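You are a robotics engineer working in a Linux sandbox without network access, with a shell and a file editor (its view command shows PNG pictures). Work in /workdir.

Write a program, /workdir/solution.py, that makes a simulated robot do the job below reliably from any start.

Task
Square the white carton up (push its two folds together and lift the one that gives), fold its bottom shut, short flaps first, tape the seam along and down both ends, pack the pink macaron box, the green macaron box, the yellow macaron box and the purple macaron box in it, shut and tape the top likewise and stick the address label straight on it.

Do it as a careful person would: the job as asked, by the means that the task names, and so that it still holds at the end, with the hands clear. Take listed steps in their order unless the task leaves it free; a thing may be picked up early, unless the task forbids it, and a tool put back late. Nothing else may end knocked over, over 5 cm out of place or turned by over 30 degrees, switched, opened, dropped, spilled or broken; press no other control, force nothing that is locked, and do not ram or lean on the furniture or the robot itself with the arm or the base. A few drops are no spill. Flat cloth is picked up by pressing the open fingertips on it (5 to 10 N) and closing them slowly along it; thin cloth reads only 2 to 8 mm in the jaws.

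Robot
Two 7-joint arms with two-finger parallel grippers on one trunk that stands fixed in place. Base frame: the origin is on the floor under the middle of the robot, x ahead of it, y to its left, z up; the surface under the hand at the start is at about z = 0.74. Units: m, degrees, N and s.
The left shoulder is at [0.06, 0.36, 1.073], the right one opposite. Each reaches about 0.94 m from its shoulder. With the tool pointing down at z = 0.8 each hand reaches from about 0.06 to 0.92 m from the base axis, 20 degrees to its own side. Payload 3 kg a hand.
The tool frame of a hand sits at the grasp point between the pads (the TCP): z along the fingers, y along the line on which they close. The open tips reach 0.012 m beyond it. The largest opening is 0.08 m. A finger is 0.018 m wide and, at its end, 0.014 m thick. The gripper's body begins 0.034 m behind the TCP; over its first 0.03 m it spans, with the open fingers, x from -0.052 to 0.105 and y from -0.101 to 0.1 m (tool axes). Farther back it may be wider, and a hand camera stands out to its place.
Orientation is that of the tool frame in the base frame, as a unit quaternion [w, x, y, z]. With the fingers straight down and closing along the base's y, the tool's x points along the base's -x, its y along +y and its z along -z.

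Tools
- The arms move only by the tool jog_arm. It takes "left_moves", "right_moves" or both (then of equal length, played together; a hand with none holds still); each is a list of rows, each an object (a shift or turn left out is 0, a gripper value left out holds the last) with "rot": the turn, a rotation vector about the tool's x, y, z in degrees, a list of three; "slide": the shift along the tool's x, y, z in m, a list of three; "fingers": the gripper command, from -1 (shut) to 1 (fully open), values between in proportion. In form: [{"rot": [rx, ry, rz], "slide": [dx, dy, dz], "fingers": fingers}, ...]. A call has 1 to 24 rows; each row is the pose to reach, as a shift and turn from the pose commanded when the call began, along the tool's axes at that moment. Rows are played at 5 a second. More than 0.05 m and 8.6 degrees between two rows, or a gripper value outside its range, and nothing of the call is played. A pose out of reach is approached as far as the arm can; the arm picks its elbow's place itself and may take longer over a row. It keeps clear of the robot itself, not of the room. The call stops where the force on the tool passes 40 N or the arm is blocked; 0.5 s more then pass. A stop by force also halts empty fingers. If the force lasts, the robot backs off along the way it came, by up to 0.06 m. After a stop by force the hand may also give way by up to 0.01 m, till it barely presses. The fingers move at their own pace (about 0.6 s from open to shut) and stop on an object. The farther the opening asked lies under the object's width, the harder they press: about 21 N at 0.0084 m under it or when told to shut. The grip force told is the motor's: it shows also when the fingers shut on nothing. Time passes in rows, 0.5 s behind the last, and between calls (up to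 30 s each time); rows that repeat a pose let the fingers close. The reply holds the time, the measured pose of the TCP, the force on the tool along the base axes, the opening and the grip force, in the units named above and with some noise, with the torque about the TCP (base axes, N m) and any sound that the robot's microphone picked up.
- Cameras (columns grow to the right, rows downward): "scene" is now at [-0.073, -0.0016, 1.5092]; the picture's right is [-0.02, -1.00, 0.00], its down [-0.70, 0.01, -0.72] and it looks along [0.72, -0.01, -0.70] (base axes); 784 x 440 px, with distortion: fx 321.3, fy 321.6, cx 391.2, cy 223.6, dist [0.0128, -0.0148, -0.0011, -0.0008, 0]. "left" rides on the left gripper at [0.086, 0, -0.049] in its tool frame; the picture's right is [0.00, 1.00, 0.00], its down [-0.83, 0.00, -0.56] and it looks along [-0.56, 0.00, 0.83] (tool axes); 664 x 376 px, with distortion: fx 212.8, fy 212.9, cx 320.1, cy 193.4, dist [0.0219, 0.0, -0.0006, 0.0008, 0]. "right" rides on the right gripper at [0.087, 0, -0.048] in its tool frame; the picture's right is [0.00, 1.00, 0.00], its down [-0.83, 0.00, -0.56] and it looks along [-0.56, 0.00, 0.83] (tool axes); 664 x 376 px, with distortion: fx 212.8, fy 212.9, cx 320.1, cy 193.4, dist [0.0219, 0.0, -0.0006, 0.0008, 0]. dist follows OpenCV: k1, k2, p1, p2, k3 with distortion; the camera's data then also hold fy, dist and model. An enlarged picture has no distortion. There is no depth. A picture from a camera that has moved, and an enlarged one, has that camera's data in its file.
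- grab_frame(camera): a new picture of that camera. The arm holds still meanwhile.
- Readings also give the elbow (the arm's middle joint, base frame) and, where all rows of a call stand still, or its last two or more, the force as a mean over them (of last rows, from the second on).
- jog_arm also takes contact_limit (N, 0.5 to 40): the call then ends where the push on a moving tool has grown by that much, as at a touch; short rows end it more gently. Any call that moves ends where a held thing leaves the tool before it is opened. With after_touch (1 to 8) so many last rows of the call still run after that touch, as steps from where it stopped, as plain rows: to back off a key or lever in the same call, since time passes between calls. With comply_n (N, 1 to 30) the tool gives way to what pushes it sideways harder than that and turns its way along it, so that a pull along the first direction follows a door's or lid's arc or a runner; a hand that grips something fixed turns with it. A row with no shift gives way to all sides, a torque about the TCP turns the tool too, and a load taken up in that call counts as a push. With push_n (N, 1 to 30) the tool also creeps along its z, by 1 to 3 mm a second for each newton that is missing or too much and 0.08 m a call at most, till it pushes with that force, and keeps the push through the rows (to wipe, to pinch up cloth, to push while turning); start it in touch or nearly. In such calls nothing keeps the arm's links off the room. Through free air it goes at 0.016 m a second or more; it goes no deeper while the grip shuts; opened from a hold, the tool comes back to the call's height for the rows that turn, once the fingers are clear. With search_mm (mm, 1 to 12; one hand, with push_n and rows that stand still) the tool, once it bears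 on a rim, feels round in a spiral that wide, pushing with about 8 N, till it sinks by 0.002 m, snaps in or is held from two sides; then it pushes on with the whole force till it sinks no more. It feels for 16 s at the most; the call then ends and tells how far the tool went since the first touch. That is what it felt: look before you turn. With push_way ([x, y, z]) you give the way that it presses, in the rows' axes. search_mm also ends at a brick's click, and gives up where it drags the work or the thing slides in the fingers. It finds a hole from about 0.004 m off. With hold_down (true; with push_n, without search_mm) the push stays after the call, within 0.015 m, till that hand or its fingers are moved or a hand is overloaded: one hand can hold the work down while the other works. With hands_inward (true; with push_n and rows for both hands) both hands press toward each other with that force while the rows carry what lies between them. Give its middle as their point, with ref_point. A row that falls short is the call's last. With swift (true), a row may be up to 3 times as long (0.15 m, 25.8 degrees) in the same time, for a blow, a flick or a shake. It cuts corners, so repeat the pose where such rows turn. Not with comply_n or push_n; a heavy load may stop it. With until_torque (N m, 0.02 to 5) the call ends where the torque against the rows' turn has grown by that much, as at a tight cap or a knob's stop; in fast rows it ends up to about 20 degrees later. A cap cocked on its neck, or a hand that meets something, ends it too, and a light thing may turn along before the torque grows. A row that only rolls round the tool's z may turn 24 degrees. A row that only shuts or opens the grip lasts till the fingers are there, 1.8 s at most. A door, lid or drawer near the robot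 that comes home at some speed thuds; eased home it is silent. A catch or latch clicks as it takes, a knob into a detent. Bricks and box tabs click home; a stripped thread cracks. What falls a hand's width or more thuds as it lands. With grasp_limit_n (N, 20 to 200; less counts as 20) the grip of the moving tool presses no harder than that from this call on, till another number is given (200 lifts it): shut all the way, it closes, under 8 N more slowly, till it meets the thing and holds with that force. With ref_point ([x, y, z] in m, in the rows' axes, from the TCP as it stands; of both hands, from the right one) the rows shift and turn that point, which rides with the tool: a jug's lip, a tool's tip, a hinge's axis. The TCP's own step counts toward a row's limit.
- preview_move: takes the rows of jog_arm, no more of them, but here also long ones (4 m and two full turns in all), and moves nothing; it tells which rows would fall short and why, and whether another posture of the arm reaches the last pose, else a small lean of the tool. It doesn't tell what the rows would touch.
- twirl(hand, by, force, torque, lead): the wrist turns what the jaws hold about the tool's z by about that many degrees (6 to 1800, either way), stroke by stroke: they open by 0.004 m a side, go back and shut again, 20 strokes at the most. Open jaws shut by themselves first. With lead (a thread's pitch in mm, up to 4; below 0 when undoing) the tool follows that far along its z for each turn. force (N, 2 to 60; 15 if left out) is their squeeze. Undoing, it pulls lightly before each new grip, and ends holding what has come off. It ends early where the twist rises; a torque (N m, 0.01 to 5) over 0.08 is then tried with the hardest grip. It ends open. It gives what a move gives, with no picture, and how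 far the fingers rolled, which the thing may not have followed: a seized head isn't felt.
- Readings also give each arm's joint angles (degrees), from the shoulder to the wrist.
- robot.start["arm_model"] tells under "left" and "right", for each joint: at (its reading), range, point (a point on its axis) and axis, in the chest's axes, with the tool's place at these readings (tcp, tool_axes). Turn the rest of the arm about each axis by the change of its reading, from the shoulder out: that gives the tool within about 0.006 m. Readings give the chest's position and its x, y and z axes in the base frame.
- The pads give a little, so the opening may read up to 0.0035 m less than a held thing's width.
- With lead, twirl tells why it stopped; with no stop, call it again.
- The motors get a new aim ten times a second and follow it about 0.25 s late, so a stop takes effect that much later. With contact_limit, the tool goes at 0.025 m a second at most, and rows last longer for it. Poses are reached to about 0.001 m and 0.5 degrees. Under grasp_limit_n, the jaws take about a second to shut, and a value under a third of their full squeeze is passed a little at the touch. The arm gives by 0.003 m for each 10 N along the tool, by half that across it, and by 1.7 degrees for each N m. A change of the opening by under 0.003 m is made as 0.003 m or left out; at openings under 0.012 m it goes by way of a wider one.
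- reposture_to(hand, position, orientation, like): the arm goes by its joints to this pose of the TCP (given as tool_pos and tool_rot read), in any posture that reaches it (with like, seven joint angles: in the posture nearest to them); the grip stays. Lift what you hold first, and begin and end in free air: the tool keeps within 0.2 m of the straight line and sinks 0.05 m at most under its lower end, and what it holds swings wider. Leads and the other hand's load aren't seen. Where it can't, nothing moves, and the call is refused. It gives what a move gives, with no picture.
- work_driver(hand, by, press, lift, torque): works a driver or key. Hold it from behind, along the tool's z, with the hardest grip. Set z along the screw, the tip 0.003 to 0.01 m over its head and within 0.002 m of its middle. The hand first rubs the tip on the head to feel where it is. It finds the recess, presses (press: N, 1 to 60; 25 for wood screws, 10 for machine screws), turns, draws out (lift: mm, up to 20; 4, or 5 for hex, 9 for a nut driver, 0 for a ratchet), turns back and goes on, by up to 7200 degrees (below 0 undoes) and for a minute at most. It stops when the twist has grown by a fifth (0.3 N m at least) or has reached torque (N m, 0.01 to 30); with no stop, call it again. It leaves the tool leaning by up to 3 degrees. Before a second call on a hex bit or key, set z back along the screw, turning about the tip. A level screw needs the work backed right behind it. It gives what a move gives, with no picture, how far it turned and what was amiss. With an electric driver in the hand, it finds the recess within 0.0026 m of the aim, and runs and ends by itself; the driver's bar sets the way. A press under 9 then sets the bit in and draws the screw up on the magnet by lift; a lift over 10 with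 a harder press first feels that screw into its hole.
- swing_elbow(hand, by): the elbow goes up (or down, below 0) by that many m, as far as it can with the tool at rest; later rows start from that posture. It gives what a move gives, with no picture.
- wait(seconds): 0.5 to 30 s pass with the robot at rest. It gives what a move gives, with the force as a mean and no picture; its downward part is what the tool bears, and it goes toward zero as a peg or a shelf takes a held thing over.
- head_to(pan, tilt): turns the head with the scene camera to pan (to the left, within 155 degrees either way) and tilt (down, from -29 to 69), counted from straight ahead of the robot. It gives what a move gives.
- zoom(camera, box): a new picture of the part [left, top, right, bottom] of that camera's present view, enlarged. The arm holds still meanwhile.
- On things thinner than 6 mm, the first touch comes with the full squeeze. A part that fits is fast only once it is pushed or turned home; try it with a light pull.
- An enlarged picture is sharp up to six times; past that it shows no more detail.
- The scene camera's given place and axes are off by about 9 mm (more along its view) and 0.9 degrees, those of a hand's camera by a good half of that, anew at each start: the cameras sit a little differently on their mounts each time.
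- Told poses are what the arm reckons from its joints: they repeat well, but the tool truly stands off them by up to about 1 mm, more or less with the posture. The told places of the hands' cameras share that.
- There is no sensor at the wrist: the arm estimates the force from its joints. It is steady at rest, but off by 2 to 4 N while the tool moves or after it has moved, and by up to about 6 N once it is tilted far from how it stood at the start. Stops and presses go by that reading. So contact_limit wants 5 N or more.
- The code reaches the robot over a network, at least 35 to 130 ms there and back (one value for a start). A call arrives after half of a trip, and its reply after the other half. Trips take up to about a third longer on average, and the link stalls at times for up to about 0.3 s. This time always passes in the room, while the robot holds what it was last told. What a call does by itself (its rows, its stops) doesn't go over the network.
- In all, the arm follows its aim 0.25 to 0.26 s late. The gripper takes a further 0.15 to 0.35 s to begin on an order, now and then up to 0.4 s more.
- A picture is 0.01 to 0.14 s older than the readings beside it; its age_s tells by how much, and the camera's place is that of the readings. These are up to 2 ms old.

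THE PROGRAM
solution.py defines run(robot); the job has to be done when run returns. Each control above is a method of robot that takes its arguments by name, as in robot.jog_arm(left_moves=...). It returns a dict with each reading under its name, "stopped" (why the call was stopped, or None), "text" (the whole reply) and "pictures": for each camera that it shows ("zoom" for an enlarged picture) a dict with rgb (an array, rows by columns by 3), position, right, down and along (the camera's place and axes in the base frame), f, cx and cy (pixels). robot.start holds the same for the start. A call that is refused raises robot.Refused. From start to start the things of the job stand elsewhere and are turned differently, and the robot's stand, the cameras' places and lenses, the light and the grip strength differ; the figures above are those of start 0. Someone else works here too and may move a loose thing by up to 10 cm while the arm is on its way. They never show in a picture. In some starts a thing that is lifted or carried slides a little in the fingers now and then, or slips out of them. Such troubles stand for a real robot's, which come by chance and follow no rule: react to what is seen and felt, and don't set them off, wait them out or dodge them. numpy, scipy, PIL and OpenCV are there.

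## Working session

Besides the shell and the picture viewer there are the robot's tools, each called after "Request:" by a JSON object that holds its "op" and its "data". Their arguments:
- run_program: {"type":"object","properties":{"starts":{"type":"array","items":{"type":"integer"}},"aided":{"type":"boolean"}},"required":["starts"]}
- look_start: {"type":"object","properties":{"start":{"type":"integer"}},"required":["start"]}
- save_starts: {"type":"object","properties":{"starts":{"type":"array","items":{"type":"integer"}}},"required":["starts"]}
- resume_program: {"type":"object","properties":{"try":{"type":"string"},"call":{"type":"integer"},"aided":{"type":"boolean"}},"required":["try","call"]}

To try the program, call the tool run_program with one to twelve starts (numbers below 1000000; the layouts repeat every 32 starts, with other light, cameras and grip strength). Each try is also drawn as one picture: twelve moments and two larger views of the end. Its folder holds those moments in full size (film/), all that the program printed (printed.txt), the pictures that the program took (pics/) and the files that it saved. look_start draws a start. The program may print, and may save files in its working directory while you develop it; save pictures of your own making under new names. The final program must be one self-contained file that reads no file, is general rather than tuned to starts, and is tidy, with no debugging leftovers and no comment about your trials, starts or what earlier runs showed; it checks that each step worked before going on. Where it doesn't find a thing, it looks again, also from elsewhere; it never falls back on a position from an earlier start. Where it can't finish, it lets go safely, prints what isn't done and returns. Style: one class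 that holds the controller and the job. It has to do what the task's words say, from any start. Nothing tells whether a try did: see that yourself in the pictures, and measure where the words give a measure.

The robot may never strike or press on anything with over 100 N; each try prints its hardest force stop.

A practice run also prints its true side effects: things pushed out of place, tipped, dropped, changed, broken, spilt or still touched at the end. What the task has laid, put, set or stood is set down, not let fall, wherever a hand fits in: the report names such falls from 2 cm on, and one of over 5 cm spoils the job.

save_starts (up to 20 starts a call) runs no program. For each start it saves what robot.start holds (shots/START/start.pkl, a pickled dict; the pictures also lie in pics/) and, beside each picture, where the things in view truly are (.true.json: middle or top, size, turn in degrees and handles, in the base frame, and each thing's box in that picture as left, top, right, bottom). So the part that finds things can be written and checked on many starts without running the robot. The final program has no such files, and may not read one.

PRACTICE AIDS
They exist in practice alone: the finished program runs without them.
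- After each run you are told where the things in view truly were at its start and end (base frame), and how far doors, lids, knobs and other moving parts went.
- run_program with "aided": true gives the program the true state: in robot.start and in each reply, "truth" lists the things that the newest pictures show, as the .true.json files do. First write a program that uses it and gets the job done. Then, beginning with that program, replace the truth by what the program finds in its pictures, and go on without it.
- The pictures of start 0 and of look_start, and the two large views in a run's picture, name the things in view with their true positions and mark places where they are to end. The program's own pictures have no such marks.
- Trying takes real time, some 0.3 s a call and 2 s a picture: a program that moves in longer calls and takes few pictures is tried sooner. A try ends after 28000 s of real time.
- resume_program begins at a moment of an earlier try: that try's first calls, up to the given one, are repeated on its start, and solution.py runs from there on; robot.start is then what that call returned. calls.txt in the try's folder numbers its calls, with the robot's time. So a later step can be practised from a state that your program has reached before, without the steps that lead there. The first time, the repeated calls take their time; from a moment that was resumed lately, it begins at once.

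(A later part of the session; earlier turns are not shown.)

```bash
cd /workdir/dev; cat head.py geo.py ctl.py
```

```text
"""Squares a flat carton up, tapes its bottom, packs four macaron boxes, tapes its top and labels it."""
import re

import cv2
import numpy as np
from scipy.optimize import least_squares
from scipy.spatial.transform import Rotation

LEFT, RIGHT = HANDS = 'left', 'right'
SIDE = {LEFT: 1, RIGHT: -1}
CAMERAS = 'scene', LEFT, RIGHT
X, Y, Z = np.eye(3)

TABLE = 0.74
TIP, FINGER = 0.012, 0.009  # a fingertip's reach beyond the TCP, and half of its width
PARK_JOINTS = [5, -14, 0, 125, 8, 67, -87]

# The carton: panels from crease to crease, and where the flaps hinge when it stands.
LENGTH, WIDTH, HEIGHT, CARD, FLAP, SLOT = 0.23, 0.16, 0.111, 0.0035, 0.0818, 0.002
END_HINGE, SIDE_HINGE = (LENGTH + CARD) / 2, (WIDTH + CARD) / 2
RIM_BOTTOM_UP, RIM_UPRIGHT = TABLE + 0.1915, TABLE + 0.1128

BOX = np.array([0.138, 0.047, 0.045])
BOXES = 'pink', 'green', 'yellow', 'purple'

# The tape gun's own axes: to its nose, to its blade's side, and along the axle of its roll.
HANDLE, HANDLE_MIDDLE = np.array([0.13, 0.0203, 0.028]), np.array([-0.084, -0.0165, 0.0])
GUN_ROLLER, ROLLER_RADIUS = np.array([0.1415, -0.0505, 0.0]), 0.0127
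GUN_LEVEL = TABLE + 0.029
TAIL = 0.05  # how far the tape runs down an end wall: just short of half-way

LABEL_LENGTH, LABEL_WIDTH, LABEL_LEVEL = 0.114, 0.076, TABLE + 0.075
STRIPE = 0.015, 0.066  # the red band that is printed across the label

# Hues as the log of red and of blue over green, in white light.
ROOM_LIGHT = 0.045, -0.105
HUES = dict(white=(0, 0), wood=(0.19, -0.28), pink=(0.4, 0.1), green=(-0.12, -0.38), yellow=(0.14, -0.72),
            purple=(0.2, 0.36), red=(0.95, -0.12), tape=(0.42, -0.82))


def vec(*parts):
    return np.array(parts, float)


def unit(v):
    return v / np.linalg.norm(v)


def sin(degrees):
    return np.sin(np.radians(degrees))


def cos(degrees):
    return np.cos(np.radians(degrees))


def heading(degrees):
    return vec(cos(degrees), sin(degrees), 0)


def azimuth(v):
    return np.degrees(np.arctan2(v[1], v[0]))


def wrap(degrees, period=360):
    return (degrees + period / 2) % period - period / 2


def turn(axis, degrees):
    return Rotation.from_rotvec(unit(axis) * np.radians(degrees)).as_matrix()


def turn_between(first, second):
    """The rotation vector, in degrees and in the first frame's axes, that leads to the second frame."""
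    return np.degrees(Rotation.from_matrix(first.T @ second).as_rotvec())


def tool_axes(fingers, camera):
    """Tool axes with the fingers pointing one way and the hand's camera towards another."""
    z = unit(fingers)
    y = unit(np.cross(z, camera))
    return np.column_stack([np.cross(y, z), y, z])


def leaning(outward, degrees):
    """Tool axes that point down, with the wrist leaning outward and the camera on that side."""
    return tool_axes(-Z * cos(degrees) - outward * sin(degrees), outward)


def rectangle_gap(points, centre, yaw, half):
    """How far the nearest of the points lies outside a rectangle on the table; negative inside."""
    local = np.abs((points - centre) @ turn(Z, yaw))[:, :2] - half
    return (np.linalg.norm(np.maximum(local, 0), axis=1) + np.minimum(local.max(axis=1), 0)).min()


def outline(centre, yaw, half):
    """Points all round a rectangle on the table."""
    steps = np.linspace(-1, 1, 15)
    ring = [(u, v, 0) for s in steps for u, v in ((s, -1), (s, 1), (-1, s), (1, s))]
    return centre + (np.array(ring) * [*half, 0]) @ turn(Z, yaw).T


# A solid is a list of blocks (centre, axes, half sizes). A state begins with x, y and yaw.

def set_down(state, blocks):
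    """The solid made of blocks (centre, yaw, size) that are given in a thing's own level frame."""
    frame = turn(Z, state[2])
    return [(vec(*state[:2], TABLE) + frame @ centre, turn(Z, state[2] + yaw), vec(*size) / 2) for centre, yaw, size in blocks]


def flat_solid(state):
    """The upper face of the flat carton: a short and a long panel, each with its two flaps."""
    blocks = []
    for middle, length, height in ((LENGTH / 2, WIDTH, HEIGHT - 2 * CARD), (-WIDTH / 2, LENGTH, HEIGHT)):
        blocks.append(((0, middle, 0.0126), 0, (height, length + CARD, 0)))
        blocks += [((side * (height + FLAP) / 2, middle, 0.0126), 0, (FLAP, length - 2 * SLOT, 0)) for side in (-1, 1)]
    solid = set_down(state, blocks)
    slope, crease = turn(heading(state[2]), -2), solid[0][0] - solid[0][1][:, 1] * WIDTH / 2
    return [(crease + slope @ (centre - crease), slope @ axes, half) for centre, axes, half in solid[:3]] + solid[3:]


def carton_solid(state, rim):
    """The standing carton. Its state goes on with its skew and the angles of its two short and two long flaps."""
    along, across, solid = heading(state[2]), heading(state[2] + 90 + state[3]), []
    walls = [(across, along * side * END_HINGE, WIDTH, rim - CARD) for side in (-1, 1)]
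    walls += [(along, across * side * SIDE_HINGE, LENGTH, rim) for side in (-1, 1)]
    for (run, offset, length, level), angle in zip(walls, state[4:]):
        foot, outward = vec(*state[:2], 0) + offset, unit(offset - run * (offset @ run))
        to_edge = Z * cos(angle) - outward * sin(angle)
        solid.append((foot + Z * (TABLE + level) / 2, np.column_stack([run, outward, Z]), vec(length + CARD, CARD, level - TABLE) / 2))
        solid.append((foot + Z * level + to_edge * FLAP / 2, np.column_stack([run, np.cross(to_edge, run), to_edge]),
                      vec(length - 2 * SLOT, CARD, FLAP) / 2))
    return solid


def box_solid(state):
    return set_down(state, [((0, 0, BOX[2] / 2), 0, BOX)])


def gun_solid(state):
    """The red parts of the tape gun: its handle, and the hub of its roll."""
    hub = [((0.038, 0.0105, 0.054), yaw, (0.0724, 0.0194, 0)) for yaw in range(0, 180, 30)]
    return set_down(state, [(HANDLE_MIDDLE + Z * (GUN_LEVEL - TABLE), 0, HANDLE), *hub])


def label_solid(state):
    return set_down(state, [((0, 0, LABEL_LEVEL - TABLE), 0, (LABEL_LENGTH + 0.0025, LABEL_WIDTH + 0.0015, 0))])


# For each loose thing: its solid, its colour, the yaws it may have, and how wide a gap the print on it leaves in that colour.
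LOOKS = {'flat': (flat_solid, 'white', range(-40, 41, 8), 0), 'gun': (gun_solid, 'red', range(-60, 61, 8), 0),
         'label': (label_solid, 'paper', range(-50, 51, 10), 0.02),
         **{name: (box_solid, name, range(-90, 90, 10), 0.04) for name in BOXES}}


def grid(x_reach, y_reach, step):
    return np.array([(x, y, 0) for x in np.arange(-x_reach, x_reach + 1e-6, step) for y in np.arange(-y_reach, y_reach + 1e-6, step)])


def displaced(pose, change):
    """A pose (position, axes) after a shift and a turn, in degrees, about the origin."""
    rotation = Rotation.from_rotvec(np.radians(change[3:])).as_matrix()
    return rotation @ pose[0] + change[:3], rotation @ pose[1]


def first_hits(solid, eye, points):
    """How far beyond each point the ray from the eye first meets the solid."""
    centres, axes, halves = map(np.array, zip(*solid))
    ranges = np.linalg.norm(points - eye, axis=1)
    rays = np.einsum('pi,bij->pbj', (points - eye) / ranges[:, None], axes) + 1e-12
    middle, margin = np.einsum('bi,bij->bj', centres - eye, axes) / rays, (halves + 1e-5) / np.abs(rays)
    entering, leaving = (middle - margin).max(axis=2), (middle + margin).min(axis=2)
    return np.where(entering < leaving, entering, np.inf).min(axis=1) - ranges


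def on_blocks(solid, owners, spots):
    centres, axes, halves = (np.array(column)[owners] for column in zip(*solid))
    return centres + np.einsum('pij,pj->pi', axes, spots * halves)


def contour(solid, eye, spacing):
    """Samples of the solid's outline as seen from the eye: their block, spot on it, direction and outward direction."""
    samples = []
    for owner, (_, axes, half) in enumerate(solid):
        for axis in range(3):
            count = int(2 * half[axis] / spacing + 0.4)
            corners = [(u, v) for u in (1, -1)[:1 + (half[axis - 2] > 0)] for v in (1, -1)[:1 + (half[axis - 1] > 0)]]
            samples += [(owner, np.roll([(2 * index + 1) / count - 1, *corner], axis), axes[:, axis])
                        for index in range(count) for corner in corners]
    owners, spots, runs = map(np.array, zip(*samples))
    points = on_blocks(solid, owners, spots)
    outward = np.cross(runs, points - eye)
    outward /= np.linalg.norm(outward, axis=1, keepdims=True) + 1e-12
    outward *= np.sign(np.sum(outward * (points - on_blocks(solid, owners, 0 * spots)), axis=1, keepdims=True))
    inner, outer, farther = (first_hits(solid, eye, points + outward * step) for step in (-0.0003, 0.0003, 0.005))
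    seen = (np.abs(inner) < 0.004) & (outer > 0.03) & (farther > 0.03)
    return owners[seen], spots[seen], runs[seen], outward[seen]


def tones(rgb):
    """Each pixel's hue, as the log of red and of blue over green, and its brightness; both balanced on the wood."""
    smooth = cv2.GaussianBlur(rgb.astype(np.float32), (0, 0), 0.6) + 6
    hue, brightness = np.log(smooth[..., ::2] / smooth[..., 1:2]) - np.float32(ROOM_LIGHT), smooth.mean(axis=2)
    wood = np.linalg.norm(hue - HUES['wood'], axis=2) < 0.12
    if wood.mean() < 0.03:
        return np.dstack([hue, brightness / np.median(brightness)])
    return np.dstack([hue - np.median(hue[wood], axis=0) + np.float32(HUES['wood']), brightness / np.median(brightness[wood])])


def likeness(tone, colour):
    """How surely pixels are of one colour rather than of the others, from 0 to 1. Paper is a bright white."""
    if colour == 'paper':
        return likeness(tone, 'white') * np.clip((tone[..., 2] - 0.8) / 0.4, 0, 1)
    closeness = {name: np.exp(-np.linalg.norm(tone[..., :2] - np.float32(hue), axis=-1) / 0.04) for name, hue in HUES.items()}
    return closeness[colour] / sum(closeness.values())


def sample(image, pixels):
    """The image's values at an array of pixels; NaN outside."""
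    flat = pixels.reshape(-1, 2).astype(np.float32)
    rows = np.resize(flat, (len(flat) // 1024 + 1, 1024, 2))
    values = cv2.remap(image, rows, None, cv2.INTER_LINEAR, borderValue=(np.nan,) * 3)
    return values.reshape(-1, *image.shape[2:])[:len(flat)].reshape(pixels.shape[:-1] + image.shape[2:])


class Packer:
    """The controller of both arms and the packing job."""

    def __init__(self, robot):
        self.robot = robot
        self.readings = robot.start
        self.aim = {hand: self.measured(hand) for hand in HANDS}
        self.sounds = []
        self.things = {}  # name: (centre, yaw) as last seen
        self.table_edge, self.table_back = None, None  # how far the bare table reaches along x
        self.centre, self.yaw, self.rim = None, None, RIM_BOTTOM_UP  # the standing carton
        self.unpacked = list(BOXES)
        self.carton_views = []
        self.held = None  # the gun or a box, while a hand holds it
        self.set_up_cameras()

    # ------------------------------------------------------------------ controller

    def call(self, control, **arguments):
        reply = getattr(self.robot, control)(**arguments)
        if 'left_tool_pos' in reply:
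            self.readings = reply
        self.sounds += re.findall(r'heard:(.*)', reply['text'])
        return reply

    def heard(self, sound):
        return any(sound in line for line in self.sounds)

    def measured(self, hand):
        w, x, y, z = self.readings[hand + '_tool_rot']
        return vec(*self.readings[hand + '_tool_pos']), Rotation.from_quat([x, y, z, w]).as_matrix()

    def opening(self, hand):
        return self.readings[hand + '_opening']

    def force(self, hand):
        return vec(*self.readings[hand + '_contact_force'])

    @staticmethod
    def require(condition, trouble):
        if not condition:
            raise RuntimeError(trouble)

    def interpolate(self, ways, speed, spin, gently):
        """Rows of (position, axes, opening) that take the hands through their waypoints in step."""
        rows = {hand: [] for hand in ways}
        last = {hand: self.aim[hand] for hand in ways}
        for index in range(max(map(len, ways.values()))):
            legs, count = {}, 1
            for hand, way in ways.items():
                position, axes, opening = (*way[min(index, len(way) - 1)], None)[:3]
                shift, twist = position - last[hand][0], turn_between(last[hand][1], axes)
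                legs[hand] = (*last[hand], shift, np.radians(twist), opening)
                last[hand] = position, axes
                seconds = max(np.linalg.norm(shift) / speed, np.linalg.norm(twist) / spin) * (np.pi / 2 if gently else 1)
                count = max(count, int(np.ceil(5 * seconds - 1e-6)))
            parts = np.arange(1, count + 1) / count
            if gently:
                parts = (1 - np.cos(np.pi * parts)) / 2
            for hand, (position, axes, shift, twist, opening) in legs.items():
                rows[hand] += [(position + shift * part, axes @ Rotation.from_rotvec(twist * part).as_matrix(), opening)
                               for part in parts]
        return rows

    def jog_row(self, hand, position, axes, opening):
        origin, base = self.aim[hand]
        row = {'slide': (base.T @ (position - origin)).tolist(), 'rot': turn_between(base, axes).tolist()}
        if opening is not None:
            row['fingers'] = float(np.clip(opening / 0.04 - 1, -1, 1))
        return row

    def move(self, left=(), right=(), speed=0.22, spin=41, hold=0.0, gently=False, may_stop=False, **options):
        """Moves through waypoints (position, axes[, opening]); tells whether the last one was reached."""
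        ways = {hand: way for hand, way in zip(HANDS, (left, right)) if len(way)}
        rows = {hand: way + way[-1:] * round(5 * hold) for hand, way in self.interpolate(ways, speed, spin, gently).items()}
        for first in range(0, max(map(len, rows.values())), 24):
            part = {hand: way[first:first + 24] for hand, way in rows.items()}
            moves = {hand + '_moves': [self.jog_row(hand, *row) for row in way] for hand, way in part.items()}
            trouble = self.call('jog_arm', **moves, **options)['stopped']
            for hand, way in part.items():
                position, axes = self.measured(hand)
                self.aim[hand] = way[-1][:2]
                if np.linalg.norm(position - way[-1][0]) > 0.02 or np.linalg.norm(turn_between(axes, way[-1][1])) > 8:
                    trouble = trouble or f'the {hand} hand fell short of its goal'
            if trouble:
                self.aim = {hand: self.measured(hand) for hand in HANDS}
                self.require(may_stop, trouble)
                return False
        return True

    def move_one(self, hand, *way, **options):
        return self.move(**{hand: way}, **options)

    def move_both(self, pairs, **options):
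        return self.move([pair[0] for pair in pairs], [pair[1] for pair in pairs], **options)

    def shifted(self, hand, shift, opening=None):
        position, axes = self.aim[hand]
        return position + shift, axes, opening

    def set_fingers(self, hand, opening, **options):
        return self.move_one(hand, self.shifted(hand, 0, opening), **options)

    @staticmethod
    def park_pose(hand):
        return vec(0.54, 0.28 * SIDE[hand], TABLE + 0.39), leaning(Y * SIDE[hand], 10), 0.08

    def park(self, *hands):
        """Takes hands up and aside, where they hide nothing, look at the table's middle and sit well."""
        hands = hands or HANDS
        ways = {}
        for hand in hands:
            position, axes = self.aim[hand]
            ways[hand] = [self.shifted(hand, Z * max(0, self.rim + 0.13 - position[2]))]
            if np.linalg.norm(turn_between(axes, self.park_pose(hand)[1])) < 115:
                ways[hand].append(self.park_pose(hand))
        self.move(**ways, may_stop=True)
        for hand in hands:
            position, axes, _ = self.park_pose(hand)
            cramped = np.abs(vec(*self.readings[hand + '_joint angles']) - PARK_JOINTS).max() > 25
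            if cramped or np.linalg.norm(self.aim[hand][0] - position) > 0.005:
                x, y, z, w = Rotation.from_matrix(axes).as_quat().tolist()
                self.call('reposture_to', hand=hand, position=position.tolist(), orientation=[w, x, y, z], like=PARK_JOINTS)
                self.aim[hand] = self.measured(hand)
```

```bash
cd /workdir/dev; cat see.py find.py
```

```text
    # ------------------------------------------------------------------ cameras

    def set_up_cameras(self):
        """Notes how each camera is said to sit: on its hand's tool frame, or in the base frame."""
        self.mounts, self.corrections = {}, {camera: np.zeros(6) for camera in CAMERAS}
        for camera in CAMERAS:
            self.note_mount(camera, self.robot.start['pictures'][camera])

    def note_mount(self, camera, view):
        origin, base = self.carrier(camera)
        axes = np.column_stack([view['right'], view['down'], view['along']])
        self.mounts[camera] = dict(place=base.T @ (view['position'] - origin), axes=base.T @ axes, f=view['f'],
                                   middle=vec(view['cx'], view['cy']), size=vec(*view['rgb'].shape[1::-1]))

    def carrier(self, camera):
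        return self.measured(camera) if camera in HANDS else (np.zeros(3), np.eye(3))

    def picture(self, camera, points=None):
        """An undistorted picture, enlarged on the given points."""
        mount, (origin, base) = self.mounts[camera], self.carrier(camera)
        low, high = np.zeros(2), mount['size']
        if points is not None:
            local = ((points - origin) @ base - mount['place']) @ mount['axes']
            pixels = mount['f'] * local[:, :2] / np.maximum(local[:, 2:], 0.01) + mount['middle']
            low = np.clip(pixels.min(axis=0), 0, mount['size'] - 60)
            high = np.clip(pixels.max(axis=0), low + 60, mount['size'])
        view = self.call('zoom', camera=camera, box=[int(edge) for edge in (*low, *high)])['pictures']['zoom']
        return dict(view, camera=camera, tones=tones(view['rgb']))

    def eye(self, view):
        """Where the camera truly was, and its axes."""
        correction, axes = self.corrections[view['camera']], np.column_stack([view['right'], view['down'], view['along']])
        return view['position'] + axes @ correction[:3], axes @ Rotation.from_rotvec(np.radians(correction[3:])).as_matrix()

    def project(self, view, points):
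        position, axes = self.eye(view)
        local = (points - position) @ axes
        return view['f'] * local[..., :2] / np.maximum(local[..., 2:], 0.005) + (view['cx'], view['cy'])

    def colour_at(self, view, colour, points):
        return np.nan_to_num(likeness(sample(view['tones'], self.project(view, points)), colour))

    def search(self, model, colour, state, views, shifts, yaws, step, fill=0.0):
        """The state, among shifts and yaws, whose outline best parts a colour from its surroundings."""
        maps = []
        for view in views:
            pixel = np.linalg.norm(model(state)[0][0] - view['position']) / view['f']
            size = 2 * int(min(fill / pixel, 120) / 2) + 1
            filled = cv2.morphologyEx(likeness(view['tones'], colour), cv2.MORPH_CLOSE, np.ones((size, size), np.uint8))
            maps.append(cv2.GaussianBlur(filled, (0, 0), 0.3 * step / pixel))
        best = -np.inf, state
        for yaw in yaws:
            turned = vec(*state[:2], yaw, *state[3:])
            solid, contrasts = model(turned), []
            for view, colour_map in zip(views, maps):
                owners, spots, _, outward = contour(solid, self.eye(view)[0], 0.015)
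                points = on_blocks(solid, owners, spots) + shifts[:, None]
                inside, outside = (sample(colour_map, self.project(view, points + outward * side * 0.7 * step)) for side in (-1, 1))
                contrasts.append(np.nan_to_num(inside - outside))
            scores = np.hstack(contrasts).mean(axis=1)
            if scores.max() > best[0]:
                turned[:2] += shifts[scores.argmax(), :2]
                best = scores.max(), turned
        return best[1]

    def match_edges(self, solid, colour, view, reach):
        """For each outline sample in view, the strongest edge within reach that has the colour on its inner side."""
        position = self.eye(view)[0]
        owners, spots, runs, outward = contour(solid, position, 0.006)
        points = on_blocks(solid, owners, spots)
        pixels = self.project(view, points)
        tangents = self.project(view, points + runs * 0.001) - pixels
        tangents /= np.linalg.norm(tangents, axis=1, keepdims=True)
        normals = tangents[:, ::-1] * (1, -1)
        scale = np.sum((self.project(view, points + outward * 0.001) - pixels) * normals, axis=1) / 0.001
        normals, scale = normals * np.sign(scale)[:, None], np.abs(scale)
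        shown = np.isfinite(sample(view['tones'], pixels)[:, 0])
        if not shown.any():
            return None
        owners, spots, pixels, tangents, normals, scale = (part[shown] for part in (owners, spots, pixels, tangents, normals, scale))
        width = np.maximum(reach * scale, 2)[:, None]
        steps = np.arange(-int(width.max()) - 4, int(width.max()) + 4.1, 0.5)
        lines = pixels[:, None] + normals[:, None] * steps[:, None]
        profiles = np.mean([sample(view['tones'], lines + tangents[:, None] * aside) for aside in (-3, -1.5, 0, 1.5, 3)], axis=0)
        alike, inner, outer = likeness(profiles, colour), profiles[:, 3:-7], profiles[:, 7:-3]
        change = np.hypot(np.linalg.norm((outer - inner)[..., :2], axis=2), (outer - inner)[..., 2] / (outer + inner)[..., 2])
        strength, steps = np.nan_to_num(change * alike[:, :-10] * (1 - 0.5 * alike[:, 10:])), steps[5:-5]
        peaks = np.zeros_like(strength)
        peaks[:, 1:-1] = strength[:, 1:-1] * (change[:, 1:-1] >= np.maximum(change[:, :-2], change[:, 2:]))
        best = (np.minimum(peaks, 0.3) * np.exp(-(steps / width) ** 2) * (np.abs(steps) <= width)).argmax(axis=1)
        weights = np.clip(peaks[np.arange(len(best)), best] / 0.1 - 0.15, 0, 1) * (best > 0)
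        return dict(view=view, owners=owners, spots=spots, normals=normals / scale[:, None], weights=weights,
                    found=pixels + normals * steps[best, None])

    def misfits(self, solid, match):
        """How far, in metres, the outline lies from the edges that were matched to it."""
        pixels = self.project(match['view'], on_blocks(solid, match['owners'], match['spots']))
        return np.sum((pixels - match['found']) * match['normals'], axis=1)

    def fit(self, model, colour, guess, spread, views, reaches=(0.012, 0.006, 0.003, 0.002)):
        """Refines a state on the pictures' edges; also tells what share of the outline they bear out."""
        state, share = vec(*guess), 0.0
        for reach in reaches:
            matches = [match for view in views if (match := self.match_edges(model(state), colour, view, reach))]
            if not matches:
                return state, 0.0

            def residuals(deviations):
                solid = model(guess + deviations * spread)
                misfit = np.concatenate([self.misfits(solid, match) for match in matches]) / (0.25 * reach)
                return np.concatenate([weights * np.sign(misfit) * np.sqrt(np.log1p(misfit ** 2)), deviations])

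            weights = np.concatenate([match['weights'] for match in matches])
            state = guess + spread * least_squares(residuals, (state - guess) / spread, method='lm', ftol=1e-4, xtol=1e-4).x
            solid = model(state)
            share = np.mean(weights * (np.abs(np.concatenate([self.misfits(solid, match) for match in matches])) < 0.0015))
        return state, share

    def locate(self, look, views, guess, reach, spread=()):
        """The state of a thing within reach of a guess, and the share of its outline that the pictures bear out."""
        model, colour, yaws, fill = look
        state = self.search(model, colour, guess, views, grid(*reach, 0.01), yaws, 0.012, fill)
        state = self.search(model, colour, state, views, grid(0.02, 0.02, 0.004), state[2] + np.arange(-9, 10, 3), 0.005, fill)
        return self.fit(model, colour, state, vec(0.02, 0.02, 10, *spread), views, (0.01, 0.006, 0.003, 0.002))

    def views_of(self, centre, reach, cameras, top=TABLE + 0.08):
        ring = outline(centre * [1, 1, 0], 0, reach)
        return [self.picture(camera, np.vstack([ring + Z * TABLE, ring + Z * top])) for camera in cameras]

    # ------------------------------------------------------------------ finding things

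    @staticmethod
    def lookout(hand, x, y, height, bearing):
        return vec(x, y, TABLE + height), leaning(heading(bearing * SIDE[hand]), 0), 0.08

    def note_thing(self, name, state):
        self.things[name] = vec(*state[:2], 0), state[2]

    def scan_table(self, names):
        """Searches the whole table for things: from the head and with the parked hands, from several places if need be."""
        hands = [hand for hand in HANDS if np.linalg.norm(self.aim[hand][0] - self.park_pose(hand)[0]) < 0.02]
        for x, y, bearing in ((0.55, 0.38, 160), (0.68, 0.3, 100), (0.62, 0.45, 60)):
            views = {hand: self.views_of(vec(0.68, 0.33 * SIDE[hand], 0), (0.27, 0.38), ['scene']) for hand in HANDS}
            if hands:
                self.move(**{hand: [self.lookout(hand, x, y * SIDE[hand], 0.38, bearing)] for hand in hands})
                for hand in hands:
                    views[hand].append(self.picture(hand))
                self.park(*hands)
            for name in list(names):
                finds = [self.locate(LOOKS[name], views[hand], vec(0.68, lane * SIDE[hand], 0), (0.25, 0.17))
                         for hand in HANDS for lane in (0.16, 0.48)]
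                state, share = max(finds, key=lambda find: find[1])
                if share > 0.55:
                    self.note_thing(name, state)
                    names.remove(name)
            if not names:
                return
        self.require(False, 'these things are not to be seen: ' + ', '.join(names))

    def sight(self, name, cameras, least):
        """Looks for a thing round its last place, and notes where it is if enough of it shows."""
        centre = self.things[name][0]
        views = self.views_of(centre, (0.22, 0.3) if name == 'flat' else (0.2, 0.2), cameras)
        state, share = self.locate(LOOKS[name], views, centre, (0.12, 0.12))
        if share > least:
            self.note_thing(name, state)
        return share > least

    def find_thing(self, name):
        if not self.sight(name, ['scene'], 0.7):
            self.scan_table([name])

    def has_moved(self, name, hands, cameras=None):
        """Looks at a thing once more just before the hands go down to it."""
        centre, yaw = self.things[name]
        if not self.sight(name, cameras or hands, 0.45):
            self.park(*hands)
            self.scan_table([name])
            return True
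        return np.linalg.norm(self.things[name][0] - centre) > 0.015 or abs(wrap(self.things[name][1] - yaw, 180)) > 8

    def calibrate(self):
        """Learns how the three cameras truly sit, from views of the flat carton; tells whether these agree."""
        def model(state):
            self.corrections = dict(zip(CAMERAS, state[3:].reshape(3, 6)))
            return flat_solid(state)

        centre, yaw = self.things['flat']
        views = self.views_of(centre, (0.2, 0.25), CAMERAS)
        for ahead, aside, height, bearing in ((0.055, 0.2, 0.33, 40), (-0.13, 0.15, 0.33, 160), (-0.03, 0.13, 0.15, 110)):
            self.move(**{hand: [self.lookout(hand, centre[0] + ahead, centre[1] + aside * SIDE[hand], height, bearing)] for hand in HANDS})
            views += self.views_of(centre, (0.2, 0.25), HANDS)
        self.park()
        spread = np.concatenate([(0.05, 0.05, 10), np.repeat([0.007, 0.7, 0.004, 0.4, 0.004, 0.4], 3)])
        state, share = self.fit(model, 'white', vec(*centre[:2], yaw, *np.zeros(18)), spread, views, (0.025, 0.015, 0.008, 0.004, 0.002, 0.002))
        self.note_thing('flat', state)
        return share > 0.6 and not self.has_moved('flat', HANDS, ['scene'])

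    def measure_table(self):
        """Notes where the table's top begins, and how far it is bare behind the middle."""
        view, = self.views_of(vec(0.65, 0, 0), (0.35, 0.3), ['scene'])
        depths = np.arange(0.33, 1, 0.004)
        points = np.array([[(x, y, TABLE) for y in np.arange(-0.12, 0.16, 0.01)] for x in depths])
        lit = np.median(sample(view['tones'], self.project(view, points))[..., 2], axis=1) > 0.8
        bare = self.colour_at(view, 'wood', points).mean(axis=1) > 0.75
        self.require(lit.any() and bare.any(), 'the table is not to be seen')
        self.table_edge, self.table_back = depths[lit].min(), depths[bare].max()

    def survey(self):
        self.park()
        self.call('head_to', pan=0, tilt=47)
        self.note_mount('scene', self.call('grab_frame', camera='scene')['pictures']['scene'])
        self.things['flat'] = vec(0.65, 0, 0), 0
        self.find_thing('flat')
        self.require(any(self.calibrate() for _ in range(3)), 'the cameras do not agree on the flat carton')
        self.measure_table()
        self.scan_table(['gun', 'label', *BOXES])

    def find_carton(self, short, long, cameras=CAMERAS):
        """Finds the standing carton; tells whether it is there with its short and long flaps at about these angles."""
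        flaps = vec(short, short, long, long)
        look = lambda state: carton_solid(state, self.rim), 'white', self.yaw + np.arange(-24, 25, 8), 0
        self.carton_views = self.views_of(self.centre, (0.22, 0.22), cameras, self.rim + FLAP)
        finds = [self.locate(look, self.carton_views, vec(*self.centre[:2], self.yaw, 0, *flaps), (reach, reach), (3, 10, 10, 10, 10))
                 for reach in (0.02, 0.12)]
        state, share = max(finds, key=lambda find: find[1])
        if share < 0.38:
            return False
        self.centre, self.yaw = vec(*state[:2], 0), state[2]
        return np.abs(state[4:] - flaps).max() < 22

    def colour_share(self, views, colour, points):
        return np.max([self.colour_at(view, colour, np.array(points)) for view in views], axis=0).mean()

    def seam_is_taped(self):
        top = [self.on_carton(along, across, self.rim + CARD / 2) for along in np.linspace(-0.1, 0.1, 21) for across in (-0.01, 0.01)]
        end = [self.on_carton(-END_HINGE - CARD / 2, across, self.rim - down) for down in (0.012, 0.02, 0.028) for across in (-0.01, 0.01)]
        return all(self.colour_share(self.carton_views, 'tape', points) > 0.7 for points in (top, end))

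    def box_is_inside(self, name):
        lids = [self.on_carton(along, across, TABLE + 2 * CARD + BOX[2]) for along, across, _ in grid(LENGTH / 2, WIDTH / 2, 0.003)]
        return self.colour_share(self.carton_views, name, lids) > 0.025

    def find_stripe(self, views, place):
        """The yaw, against the carton's, of a label near a place, judged by its red stripe; None if it does not show."""
        def stripe(state):
            return set_down(state, [((0, 0, place[2] - TABLE), 0, (*STRIPE, 0))])

        state, share = self.locate((stripe, 'red', self.yaw + np.arange(-40, 41, 8), 0.008), views, place, (0.06, 0.06))
        return state[2] - self.yaw if share > 0.3 else None

    # ------------------------------------------------------------------ holding things

    def take_hold(self, hand, grasp, colour, middle, size, squeeze):
        """Shuts the fingers on a coloured block of a thing, with the hand at a grasp (point, axes) in the thing's own frame."""
        self.set_fingers(hand, 0, grasp_limit_n=squeeze)
        if abs(self.opening(hand) - size[1]) > 0.011:
            return False
        (position, axes), (point, tool) = self.aim[hand], grasp
        level = turn(Z, azimuth(axes @ tool.T @ X))
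        self.held = dict(hand=hand, pose=(-tool.T @ point, tool.T), home=(position - level @ point, level),
                         colour=colour, middle=middle, size=size)
        self.held['seen'] = self.seen_in_fingers()[0]
        return True

    def seen_in_fingers(self):
        """The held thing's shift and turn in the tool frame, as the hand's camera shows them, and the share of it that shows."""
        held = self.held
        (position, axes), views = self.measured(held['hand']), [self.picture(held['hand'])]

        def block(state):
            centre, own_axes = displaced(held['pose'], state)
            return [(position + axes @ (centre + own_axes @ held['middle']), axes @ own_axes, held['size'] / 2)]

        return max((self.fit(block, held['colour'], vec(0, 0, 0, 0, pitch, 0), vec(0.01, 0.002, 0.01, 1, 10, 1), views,
                             (0.012, 0.008, 0.005, 0.003, 0.002, 0.001)) for pitch in (0, -16, 16)), key=lambda find: find[1])

    def still_holds(self):
        if self.held and self.opening(self.held['hand']) < self.held['size'][1] / 2:
            self.held = None
        return self.held is not None

    def allow_for_slip(self):
        """Follows the held thing if it has slid or swung between the pads."""
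        self.require(self.still_holds(), 'a held thing slipped out of the fingers')
        state, share = self.seen_in_fingers()
        slip = (state - self.held['seen']) * (1, 0, 1, 0, 1, 0)
        if share > 0.4 and (np.linalg.norm(slip[:3]) > 0.002 or abs(slip[4]) > 1.5):
            self.held['pose'] = displaced(self.held['pose'], slip)

    def holding(self, centre, own_axes):
        """The hand's pose that puts the held thing at a pose."""
        offset, axes_in_tool = self.held['pose']
        axes = own_axes @ axes_in_tool.T
        return centre - axes @ offset, axes, None

    def release(self, opening, back):
        hand = self.held['hand']
        self.set_fingers(hand, opening, hold=0.4)
        self.held = None
        self.move_one(hand, self.shifted(hand, -back * self.aim[hand][1][:, 2]), speed=0.06)

    def put_down(self, centre, own_axes, lift):
        """Carries the held thing over a place on the table, and lowers it till it stands."""
        hand = self.held['hand']
        self.move_one(hand, *(self.hovering(hand, self.holding(centre, own_axes), height) for height in (lift, 0.09)),
                      speed=0.14, spin=35, gently=True)
        self.allow_for_slip()
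        self.move_one(hand, self.holding(centre + Z * 0.015, own_axes), speed=0.05)
        self.move_one(hand, self.holding(centre - Z * 0.002, own_axes), contact_limit=8, may_stop=True)
        self.release(self.held['size'][1] + 0.03, 0.05)
```

```bash
cd /workdir/dev; sed -n 1,330p job.py
```

```text
    # ------------------------------------------------------------------ squaring the carton up

    @property
    def along(self):
        return heading(self.yaw)

    @property
    def across(self):
        return heading(self.yaw + 90)

    def on_carton(self, along=0.0, across=0.0, level=0.0):
        return self.centre + self.along * along + self.across * across + Z * level

    def feeder(self):
        centre, yaw = self.things['label']
        return outline(centre + heading(yaw) * 0.026, yaw, (0.06, 0.06))

    def clutter(self, but=None):
        """Outline points of all that lies round the carton."""
        rings = [self.feeder()] + [outline(*self.things[name], BOX[:2] / 2) for name in self.unpacked if name != but]
        centre, yaw = self.things['gun']
        for middle, half in ((vec(0.036, 0.0075, 0), (0.05, 0.055)), (vec(-0.08, -0.0165, 0), (0.075, 0.012)),
                             (vec(0.11, -0.03, 0), (0.045, 0.033))):
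            rings.append(outline(centre + turn(Z, yaw) @ middle, yaw, half))
        return np.vstack(rings)

    def plan_slide(self):
        """Poses (centre, yaw) that take the flat carton to a place with room for a hand at each fold."""
        start, start_yaw = self.things['flat']
        clutter, half = self.clutter(), (HEIGHT / 2 + FLAP, (LENGTH + WIDTH) / 2)
        best = None
        for y in np.arange(-0.06, 0.13, 0.01):
            for yaw in (-12, -6, 0, 6, 12):
                goal = vec(max(self.table_edge + 0.06, 0.46), y, 0)
                room = min(rectangle_gap(clutter, goal, yaw, (0.045, half[1])), 0.045)
                for early_turn, early_shift in ((0.5, 0.5), (1, 0.5), (0, 0.5), (0.5, 0), (0.5, 1), (1, 1), (0, 0)):
                    middle = vec((start[0] + goal[0]) / 2, start[1] + (y - start[1]) * early_shift, 0)
                    way = np.array([[*start, start_yaw], [*middle, start_yaw + (yaw - start_yaw) * early_turn], [*goal, yaw]])
                    poses = [a + (b - a) * part for a, b in zip(way, way[1:]) for part in (0.25, 0.5, 0.75, 1)]
                    gap = min(0.02, *(rectangle_gap(clutter, pose[:3], pose[3], half) for pose in poses))
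                    merit = gap + room - 0.05 * abs(y - 0.03) - 0.0003 * abs(yaw)
                    if best is None or merit > best[0] + 1e-6:
                        best = merit, [(pose[:3], pose[3]) for pose in poses]
        return best[1]

    def slide_flat_carton(self):
        """Draws the flat carton into the clear under the fingertips of both hands."""
        def fingertips(centre, yaw, lift):
            return [(centre + heading(yaw + 90) * SIDE[hand] * 0.108 + Z * (TABLE + level + lift),
                     leaning(heading(yaw + 90) * SIDE[hand], 0), 0.025) for hand, level in zip(HANDS, (0.020, 0.0225))]

        for attempt in range(4):
            way = self.plan_slide()
            centre, yaw = self.things['flat']
            if np.linalg.norm(way[-1][0] - centre) < 0.015 and abs(way[-1][1] - yaw) < 8:
                return
            self.move_both([fingertips(centre, yaw, 0.2), fingertips(centre, yaw, 0.08)])
            if self.has_moved('flat', HANDS, CAMERAS):
                continue
            press = -0.0005 * attempt
            self.move_both([fingertips(centre, yaw, 0.015)], speed=0.1)
            self.move_both([fingertips(centre, yaw, press)], speed=0.04)
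            self.move_both([fingertips(*pose, press) for pose in way], speed=0.08, spin=20)
            self.move_both([fingertips(*way[-1], 0.06)])
            self.park()
            self.things['flat'] = way[-1]
            self.find_thing('flat')
            if np.linalg.norm(way[-1][0] - self.things['flat'][0]) < 0.015:
                return
        self.require(False, 'the flat carton would not slide into the clear')

    @staticmethod
    def at_folds(left_fold, right_fold, leans=(0, 0), pitch=0):
        """Poses that lay the sides of the parted fingers against the carton's two folds."""
        diagonal = unit((left_fold - right_fold) * [1, 1, 0])
        poses = []
        for hand, fold, lean in zip(HANDS, (left_fold, right_fold), leans):
            axes = turn(diagonal, pitch) @ leaning(diagonal * SIDE[hand], lean)
            poses.append((fold - axes @ vec(-FINGER, 0, 0.007), axes, 0.025))
        return poses

    def holding_folds(self, middle, diagonal, corner, pitch):
        """Poses that hold the carton by its folds with its walls opened to the given corner angle."""
        span = np.sqrt(LENGTH ** 2 + WIDTH ** 2 + 2 * LENGTH * WIDTH * cos(corner)) + 0.004
        steepest = np.degrees(np.arctan2(LENGTH * sin(corner), WIDTH + LENGTH * cos(corner)))
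        lean = max(np.interp(corner, [60, 90], [12, 25]), 0.29 * pitch)
        return self.at_folds(middle + diagonal * span / 2, middle - diagonal * span / 2, (max(lean, steepest - 42), lean), pitch)

    def open_and_stand(self):
        """Pushes the folds together, lifts the left one, bends the creases and stands the carton bottom up."""
        centre, yaw = self.things['flat']
        diagonal, half = heading(yaw + 90), (LENGTH + WIDTH) / 2
        middle = centre - heading(yaw) * 0.022 + Z * (TABLE + 0.007)

        def beside(gap, lift=0.0):
            return self.at_folds(middle + diagonal * (half + gap) + Z * lift, middle - diagonal * (half + gap) + Z * lift)

        self.move_both([beside(0.012, 0.2), beside(0.012, 0.08)])
        if self.has_moved('flat', HANDS, CAMERAS):
            return False
        self.move_both([beside(0.012, 0.02)], speed=0.1)
        self.move_both([beside(0.012)], speed=0.05)
        pivot = middle - diagonal * (half - 0.009) - Z * 0.002
        self.move_both([self.at_folds(middle + diagonal * (half - 0.009), pivot)], speed=0.02)
        self.move_both([self.at_folds(pivot + (diagonal * cos(angle) + Z * sin(angle)) * (2 * half - 0.018), pivot)
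                        for angle in (1, 2, 3, 4, 6, 8, 10, 13, 16)], speed=0.04)
        raised = middle * [1, 1, 0] + Z * (TABLE + 0.22)
        self.move_both([self.holding_folds(raised, diagonal, corner, 0) for corner in (45, 60, 75, 90)], speed=0.08)
        place = vec(min(self.table_edge + 0.11, 0.575), centre[1], raised[2])
        self.move_both([self.holding_folds(raised + (place - raised) * part, heading(yaw * (1 - part) + 90), 90, 90 * part)
                        for part in np.arange(1, 7) / 6], speed=0.08, spin=25)
        self.move_both([self.holding_folds(place, Y, corner, 90) for corner in (100, 110, 118, 124)], speed=0.04, hold=4)
        standing = place * [1, 1, 0] + Z * (TABLE + 0.16)
        self.move_both([self.holding_folds(place, Y, 114, 90), self.holding_folds(place, Y, 105, 90),
                        self.holding_folds(standing, Y, 105, 90)], speed=0.05)
        self.move_both([self.holding_folds(standing, Y, corner, 90) for corner in (90, 75, 55)], speed=0.05)
        self.move_both([self.holding_folds(standing + Z * 0.16, Y, 45, 90), self.holding_folds(standing + Z * 0.24, Y, 20, 25)])
        self.centre, self.yaw = place * [1, 1, 0], 56
        return True

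    def work_place(self):
        return vec(max(self.table_edge + 0.09, min(0.58, self.table_back - 0.29)), 0.02, 0)

    def work_yaw(self):
        return -23

    def square_up(self):
        self.survey()
        self.arrange_boxes()
        for _ in range(3):
            self.slide_flat_carton()
            stood = self.open_and_stand()
            self.park()
            if stood and self.find_carton(0, 0):
                return
            self.find_thing('flat')
        self.require(False, 'the carton did not open and stand')

    # ------------------------------------------------------------------ flaps

    def at_flap(self, hand, kind, angle, inward, lean, reach=0.06, lift=0.0):
        """A pose with both fingertips on a flap, to push it inward or outward.

        The angle is 0 for an upright flap and 90 for a shut one. The right hand works the right long flap
        and the far short one; there its camera is turned away from what stands behind the carton.
        """
        outward = (self.across if kind == 'long' else -self.along) * SIDE[hand]
        hinge = self.centre + (outward * SIDE_HINGE + Z * self.rim if kind == 'long'
                               else outward * END_HINGE + Z * (self.rim - CARD))
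        side = 1 if inward else -1
        to_edge, normal = Z * cos(angle) - outward * sin(angle), side * (outward * cos(angle) + Z * sin(angle))
        axes = leaning(outward, lean)
        if side * (angle + lean) >= 0:
            position = hinge + to_edge * reach + normal * (0.002 + FINGER * abs(axes[:, 0] @ normal)) - axes[:, 2] * TIP
        else:
            position = hinge + to_edge * FLAP + normal * 0.002 - axes @ vec(-side * FINGER, 0, TIP - FLAP + reach)
        if kind == 'short' and hand == RIGHT:
            axes = axes @ turn(Z, 180)
        return position + Z * lift, axes, 0.07

    def at_flaps(self, *arguments, **options):
        return [self.at_flap(hand, *arguments, **options) for hand in HANDS]

    def circling(self, *bearings):
        """Waypoints over the flaps, from the short ones (bearing 0) round to the long ones (90)."""
        pairs = []
        for bearing in bearings:
            outward, middle = heading(self.yaw + 180 - bearing), self.on_carton(level=self.rim + 0.125)
            pairs.append([(middle + outward * 0.16, leaning(outward, 0), 0.07),
                          (middle - outward * 0.16, leaning(heading(self.yaw + 180 + bearing), 0), 0.07)])
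        return pairs

    def reach_inside(self, kind):
        self.move_both([self.at_flaps(kind, 11, False, 14, lift=0.06)])
        self.move_both([self.at_flaps(kind, 11, False, 14), self.at_flaps(kind, -20, False, 12)], speed=0.1)

    def spread(self, kind, angle, seconds=0):
        """Bends a pair of flaps outward from within, so that they stay out of the way."""
        self.move_both([self.at_flaps(kind, step, False, 5) for step in np.linspace(-35, angle, 5)], speed=0.09, hold=seconds)
        back = [self.at_flaps(kind, step, False, 5) for step in np.linspace(angle + 15, -35, 3)]
        self.move_both(back + [self.at_flaps(kind, -35, False, 5, lift=0.07)], speed=0.14)

    def carry(self, place, *grip):
        """Slides the carton to a place between two hands that bear on its long flaps."""
        start, start_yaw, way = self.centre, self.yaw, []
        for part in np.arange(1, 7) / 6:
            self.centre, self.yaw = start + (place - start) * part, start_yaw + (self.work_yaw() - start_yaw) * part
            way.append(self.at_flaps('long', *grip))
        self.move_both(way, speed=0.08, spin=25)

    def carry_from_within(self, place):
        middle = self.on_carton(level=self.rim + 0.135)
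        self.move_both([[(middle + heading(bearing) * SIDE[hand] * 0.16, leaning(heading(bearing) * SIDE[hand], 0), 0.07) for hand in HANDS]
                        for bearing in np.linspace(90, self.yaw + 90, 4)[1:]])
        self.reach_inside('long')
        self.carry(place, -20, False, 12)

    def crease_short_flaps(self, start):
        """Folds both short flaps well past shut, since they spring back."""
        self.move_both(self.circling(90, 60, 30) + [self.at_flaps('short', start, True, 5, lift=0.07)])
        self.move_both([self.at_flaps('short', start, True, 5)], speed=0.15)
        self.move_both([self.at_flaps('short', angle, True, np.clip(angle / 4, 5, 23), np.interp(angle, [60, 110], [0.055, 0.048]))
                        for angle in np.linspace(start, 125, 15)[1:]], speed=0.08)
        self.call('wait', seconds=8)
        self.move_both([self.at_flaps('short', 90, True, 23, 0.055, lift) for lift in (0, 0.1)], speed=0.14)
        self.move_both(self.circling(10, 35, 60, 90))

    def shut_long_flap(self, hand):
        def pushing(angle):
            return self.at_flap(hand, 'long', angle, True, 10 + 0.28 * max(angle, 0), np.interp(angle, [0, 50, 90], [0.075, 0.048, 0.042]))

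        self.move_one(hand, *map(pushing, (-30, -15, 0)), speed=0.1)
        self.move_one(hand, *map(pushing, np.arange(7.5, 91, 7.5)), speed=0.07)
        self.move_one(hand, self.shifted(hand, -Z * 0.0025))

    def shut_long_flaps(self):
        """The left hand keeps both short flaps down while the first long flap comes over them."""
        self.move_both([self.at_flaps('long', -70, True, 10, lift=0.08)])
        self.move_both([self.at_flaps('long', -70, True, 10)], speed=0.15)
        self.move_both([self.at_flaps('long', angle, True, 10) for angle in (-55, -45, -30, -15, 2)], speed=0.1, hold=0.6)
        self.carry(self.work_place(), 2, True, 10)
        self.move_both([self.at_flaps('long', angle, True, 10) for angle in (-15, -30, -40)], speed=0.12)
        self.park()
        self.require(self.find_carton(73, -13), 'the short flaps did not stay down')
        outside = {hand: [self.at_flap(hand, 'long', -40, True, 10, lift=lift) for lift in (0.07, 0)] for hand in HANDS}
        over, above, down = [(self.on_carton(0, 0.05, self.rim + level), leaning(self.across, 0), 0.08)
                             for level in (0.117, 0.057, 0.0045)]
        self.move([over, above], outside[RIGHT])
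        self.move_one(LEFT, down, speed=0.05)
        self.shut_long_flap(RIGHT)
        self.move_one(LEFT, over, *outside[LEFT])
        self.shut_long_flap(LEFT)
        self.call('wait', seconds=6)
        self.move_both([self.at_flaps('long', 70, True, 30, 0.045), self.at_flaps('long', 45, True, 25, 0.05),
                        self.at_flaps('long', 45, True, 20, 0.05, lift=0.05)], speed=0.12)
        self.park()
        self.require(self.find_carton(89, 52), 'the long flaps do not lie over the short ones')

    def fold_bottom(self):
        self.carry_from_within(self.work_place())
        self.spread('long', -80)
        self.crease_short_flaps(-20)
        self.shut_long_flaps()

    def fold_top(self):
        self.crease_short_flaps(-75)
        self.shut_long_flaps()

    # ------------------------------------------------------------------ tape

    def take_gun(self):
        """Grips the gun by its handle, close to the roll, where its weight pries least."""
        point, tool = vec(-0.039, HANDLE_MIDDLE[1], 0.004), leaning(-X, -14)

        def over_handle(lift):
            centre, yaw = self.things['gun']
            return centre + turn(Z, yaw) @ point + Z * (GUN_LEVEL + lift), turn(Z, yaw) @ tool, 0.06

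        for _ in range(5):
            self.move_one(RIGHT, over_handle(0.3), over_handle(0.11))
            if self.has_moved('gun', [RIGHT]):
                continue
            self.move_one(RIGHT, over_handle(0.045))
            if self.move_one(RIGHT, over_handle(0), speed=0.06, may_stop=True) and self.take_hold(RIGHT, (point, tool), 'red', HANDLE_MIDDLE, HANDLE, 200):
                return
            self.set_fingers(RIGHT, 0.06, hold=0.4)
            self.park(RIGHT)
            self.find_thing('gun')
        self.require(False, 'the tape gun could not be gripped')

    def bring_gun(self):
        """Fetches the gun and holds it nose down over the far end of the seam."""
        home = None
        for _ in range(3):
            self.take_gun()
            self.held['home'] = home = home or self.held['home']
            try:
                self.move_one(RIGHT, self.shifted(RIGHT, Z * 0.035), speed=0.05)
                self.move_one(RIGHT, self.shifted(RIGHT, Z * 0.19), speed=0.11, gently=True)
                self.move_one(RIGHT, self.roller_at(END_HINGE, 0.07, 10, -0.15), self.roller_at(END_HINGE + 0.027, 0.05, 10),
                              speed=0.125, spin=38, gently=True)
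                return self.allow_for_slip()
            except RuntimeError:
                if self.still_holds():
                    raise
            self.park(RIGHT)
            self.find_thing('gun')
        self.require(False, 'the tape gun keeps slipping out')

    def roller_at(self, along, height, tilt, across=0.0):
        """The right hand's pose with the gun's roller at a place over the seam; at tilt 0 its nose points down."""
        gun_axes = turn(self.across, tilt) @ np.column_stack([-Z, self.along, -self.across])
        return self.holding(self.on_carton(along, across, self.rim + CARD / 2 + height) - gun_axes @ GUN_ROLLER, gun_axes)

    def hold_seam(self):
        """The left hand presses both long flaps shut, a finger on each, near the end where the tape will finish."""
        axes, top = turn(self.across, -20) @ leaning(-self.along, 0), self.rim + CARD / 2
        self.move_one(LEFT, (self.on_carton(-0.09, 0.1, top + 0.16), leaning(self.across - self.along, 0), 0.05),
                      (self.on_carton(-0.08, 0, top + 0.12), axes), (self.on_carton(-0.075, 0, top + 0.067), axes))
        self.move_one(LEFT, (self.on_carton(-0.075, 0, top + 0.011), axes), speed=0.05)

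    def hold_beside_seam(self):
        axes, top = leaning(self.across, 40), self.rim + CARD / 2
        self.move_one(LEFT, self.shifted(LEFT, Z * 0.05),
                      (self.on_carton(-0.1, 0.15, top + 0.12), leaning(self.across - self.along, 0), 0.07),
                      (self.on_carton(0, 0.16, top + 0.09), axes), (self.on_carton(0, 0.06, top + 0.03), axes))
        self.move_one(LEFT, (self.on_carton(0, 0.06, top + 0.0095), axes), speed=0.03)

    def roll_tape(self, *way, speed=0.035):
        """Runs the roller along (along, height, tilt) places; tells whether tape was heard to come off the roll."""
        self.sounds = []
        self.move_one(RIGHT, *(self.roller_at(*place) for place in way), speed=speed, spin=20)
        return self.heard('rip')

    def tape_end(self, side, start, finish, tilt):
        """Presses the roller on an end wall till the tape takes, and rolls it from one height to another."""
        touch = END_HINGE + CARD / 2 + ROLLER_RADIUS
        for bite in np.arange(-0.001, 0.02, 0.0015):
            if self.roll_tape((side * (touch - bite), start, tilt), speed=0.02):
                wall = side * (touch - bite - 0.003)
                self.roll_tape((wall, start, tilt), speed=0.02)
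                if self.roll_tape((wall, finish, tilt), speed=0.03):
                    return wall
        self.require(False, 'the tape did not take on the end wall')

    def round_corner(self, side, angles, tilts):
        """Carries the roller round an end of the seam, just clear of it; angle 0 is on the wall and 90 on top."""
        radius = ROLLER_RADIUS + 0.002
        self.roll_tape(*[(side * (END_HINGE + CARD / 2 + radius * cos(angle)), radius * sin(angle) - 0.002 * cos(angle), tilt)
```

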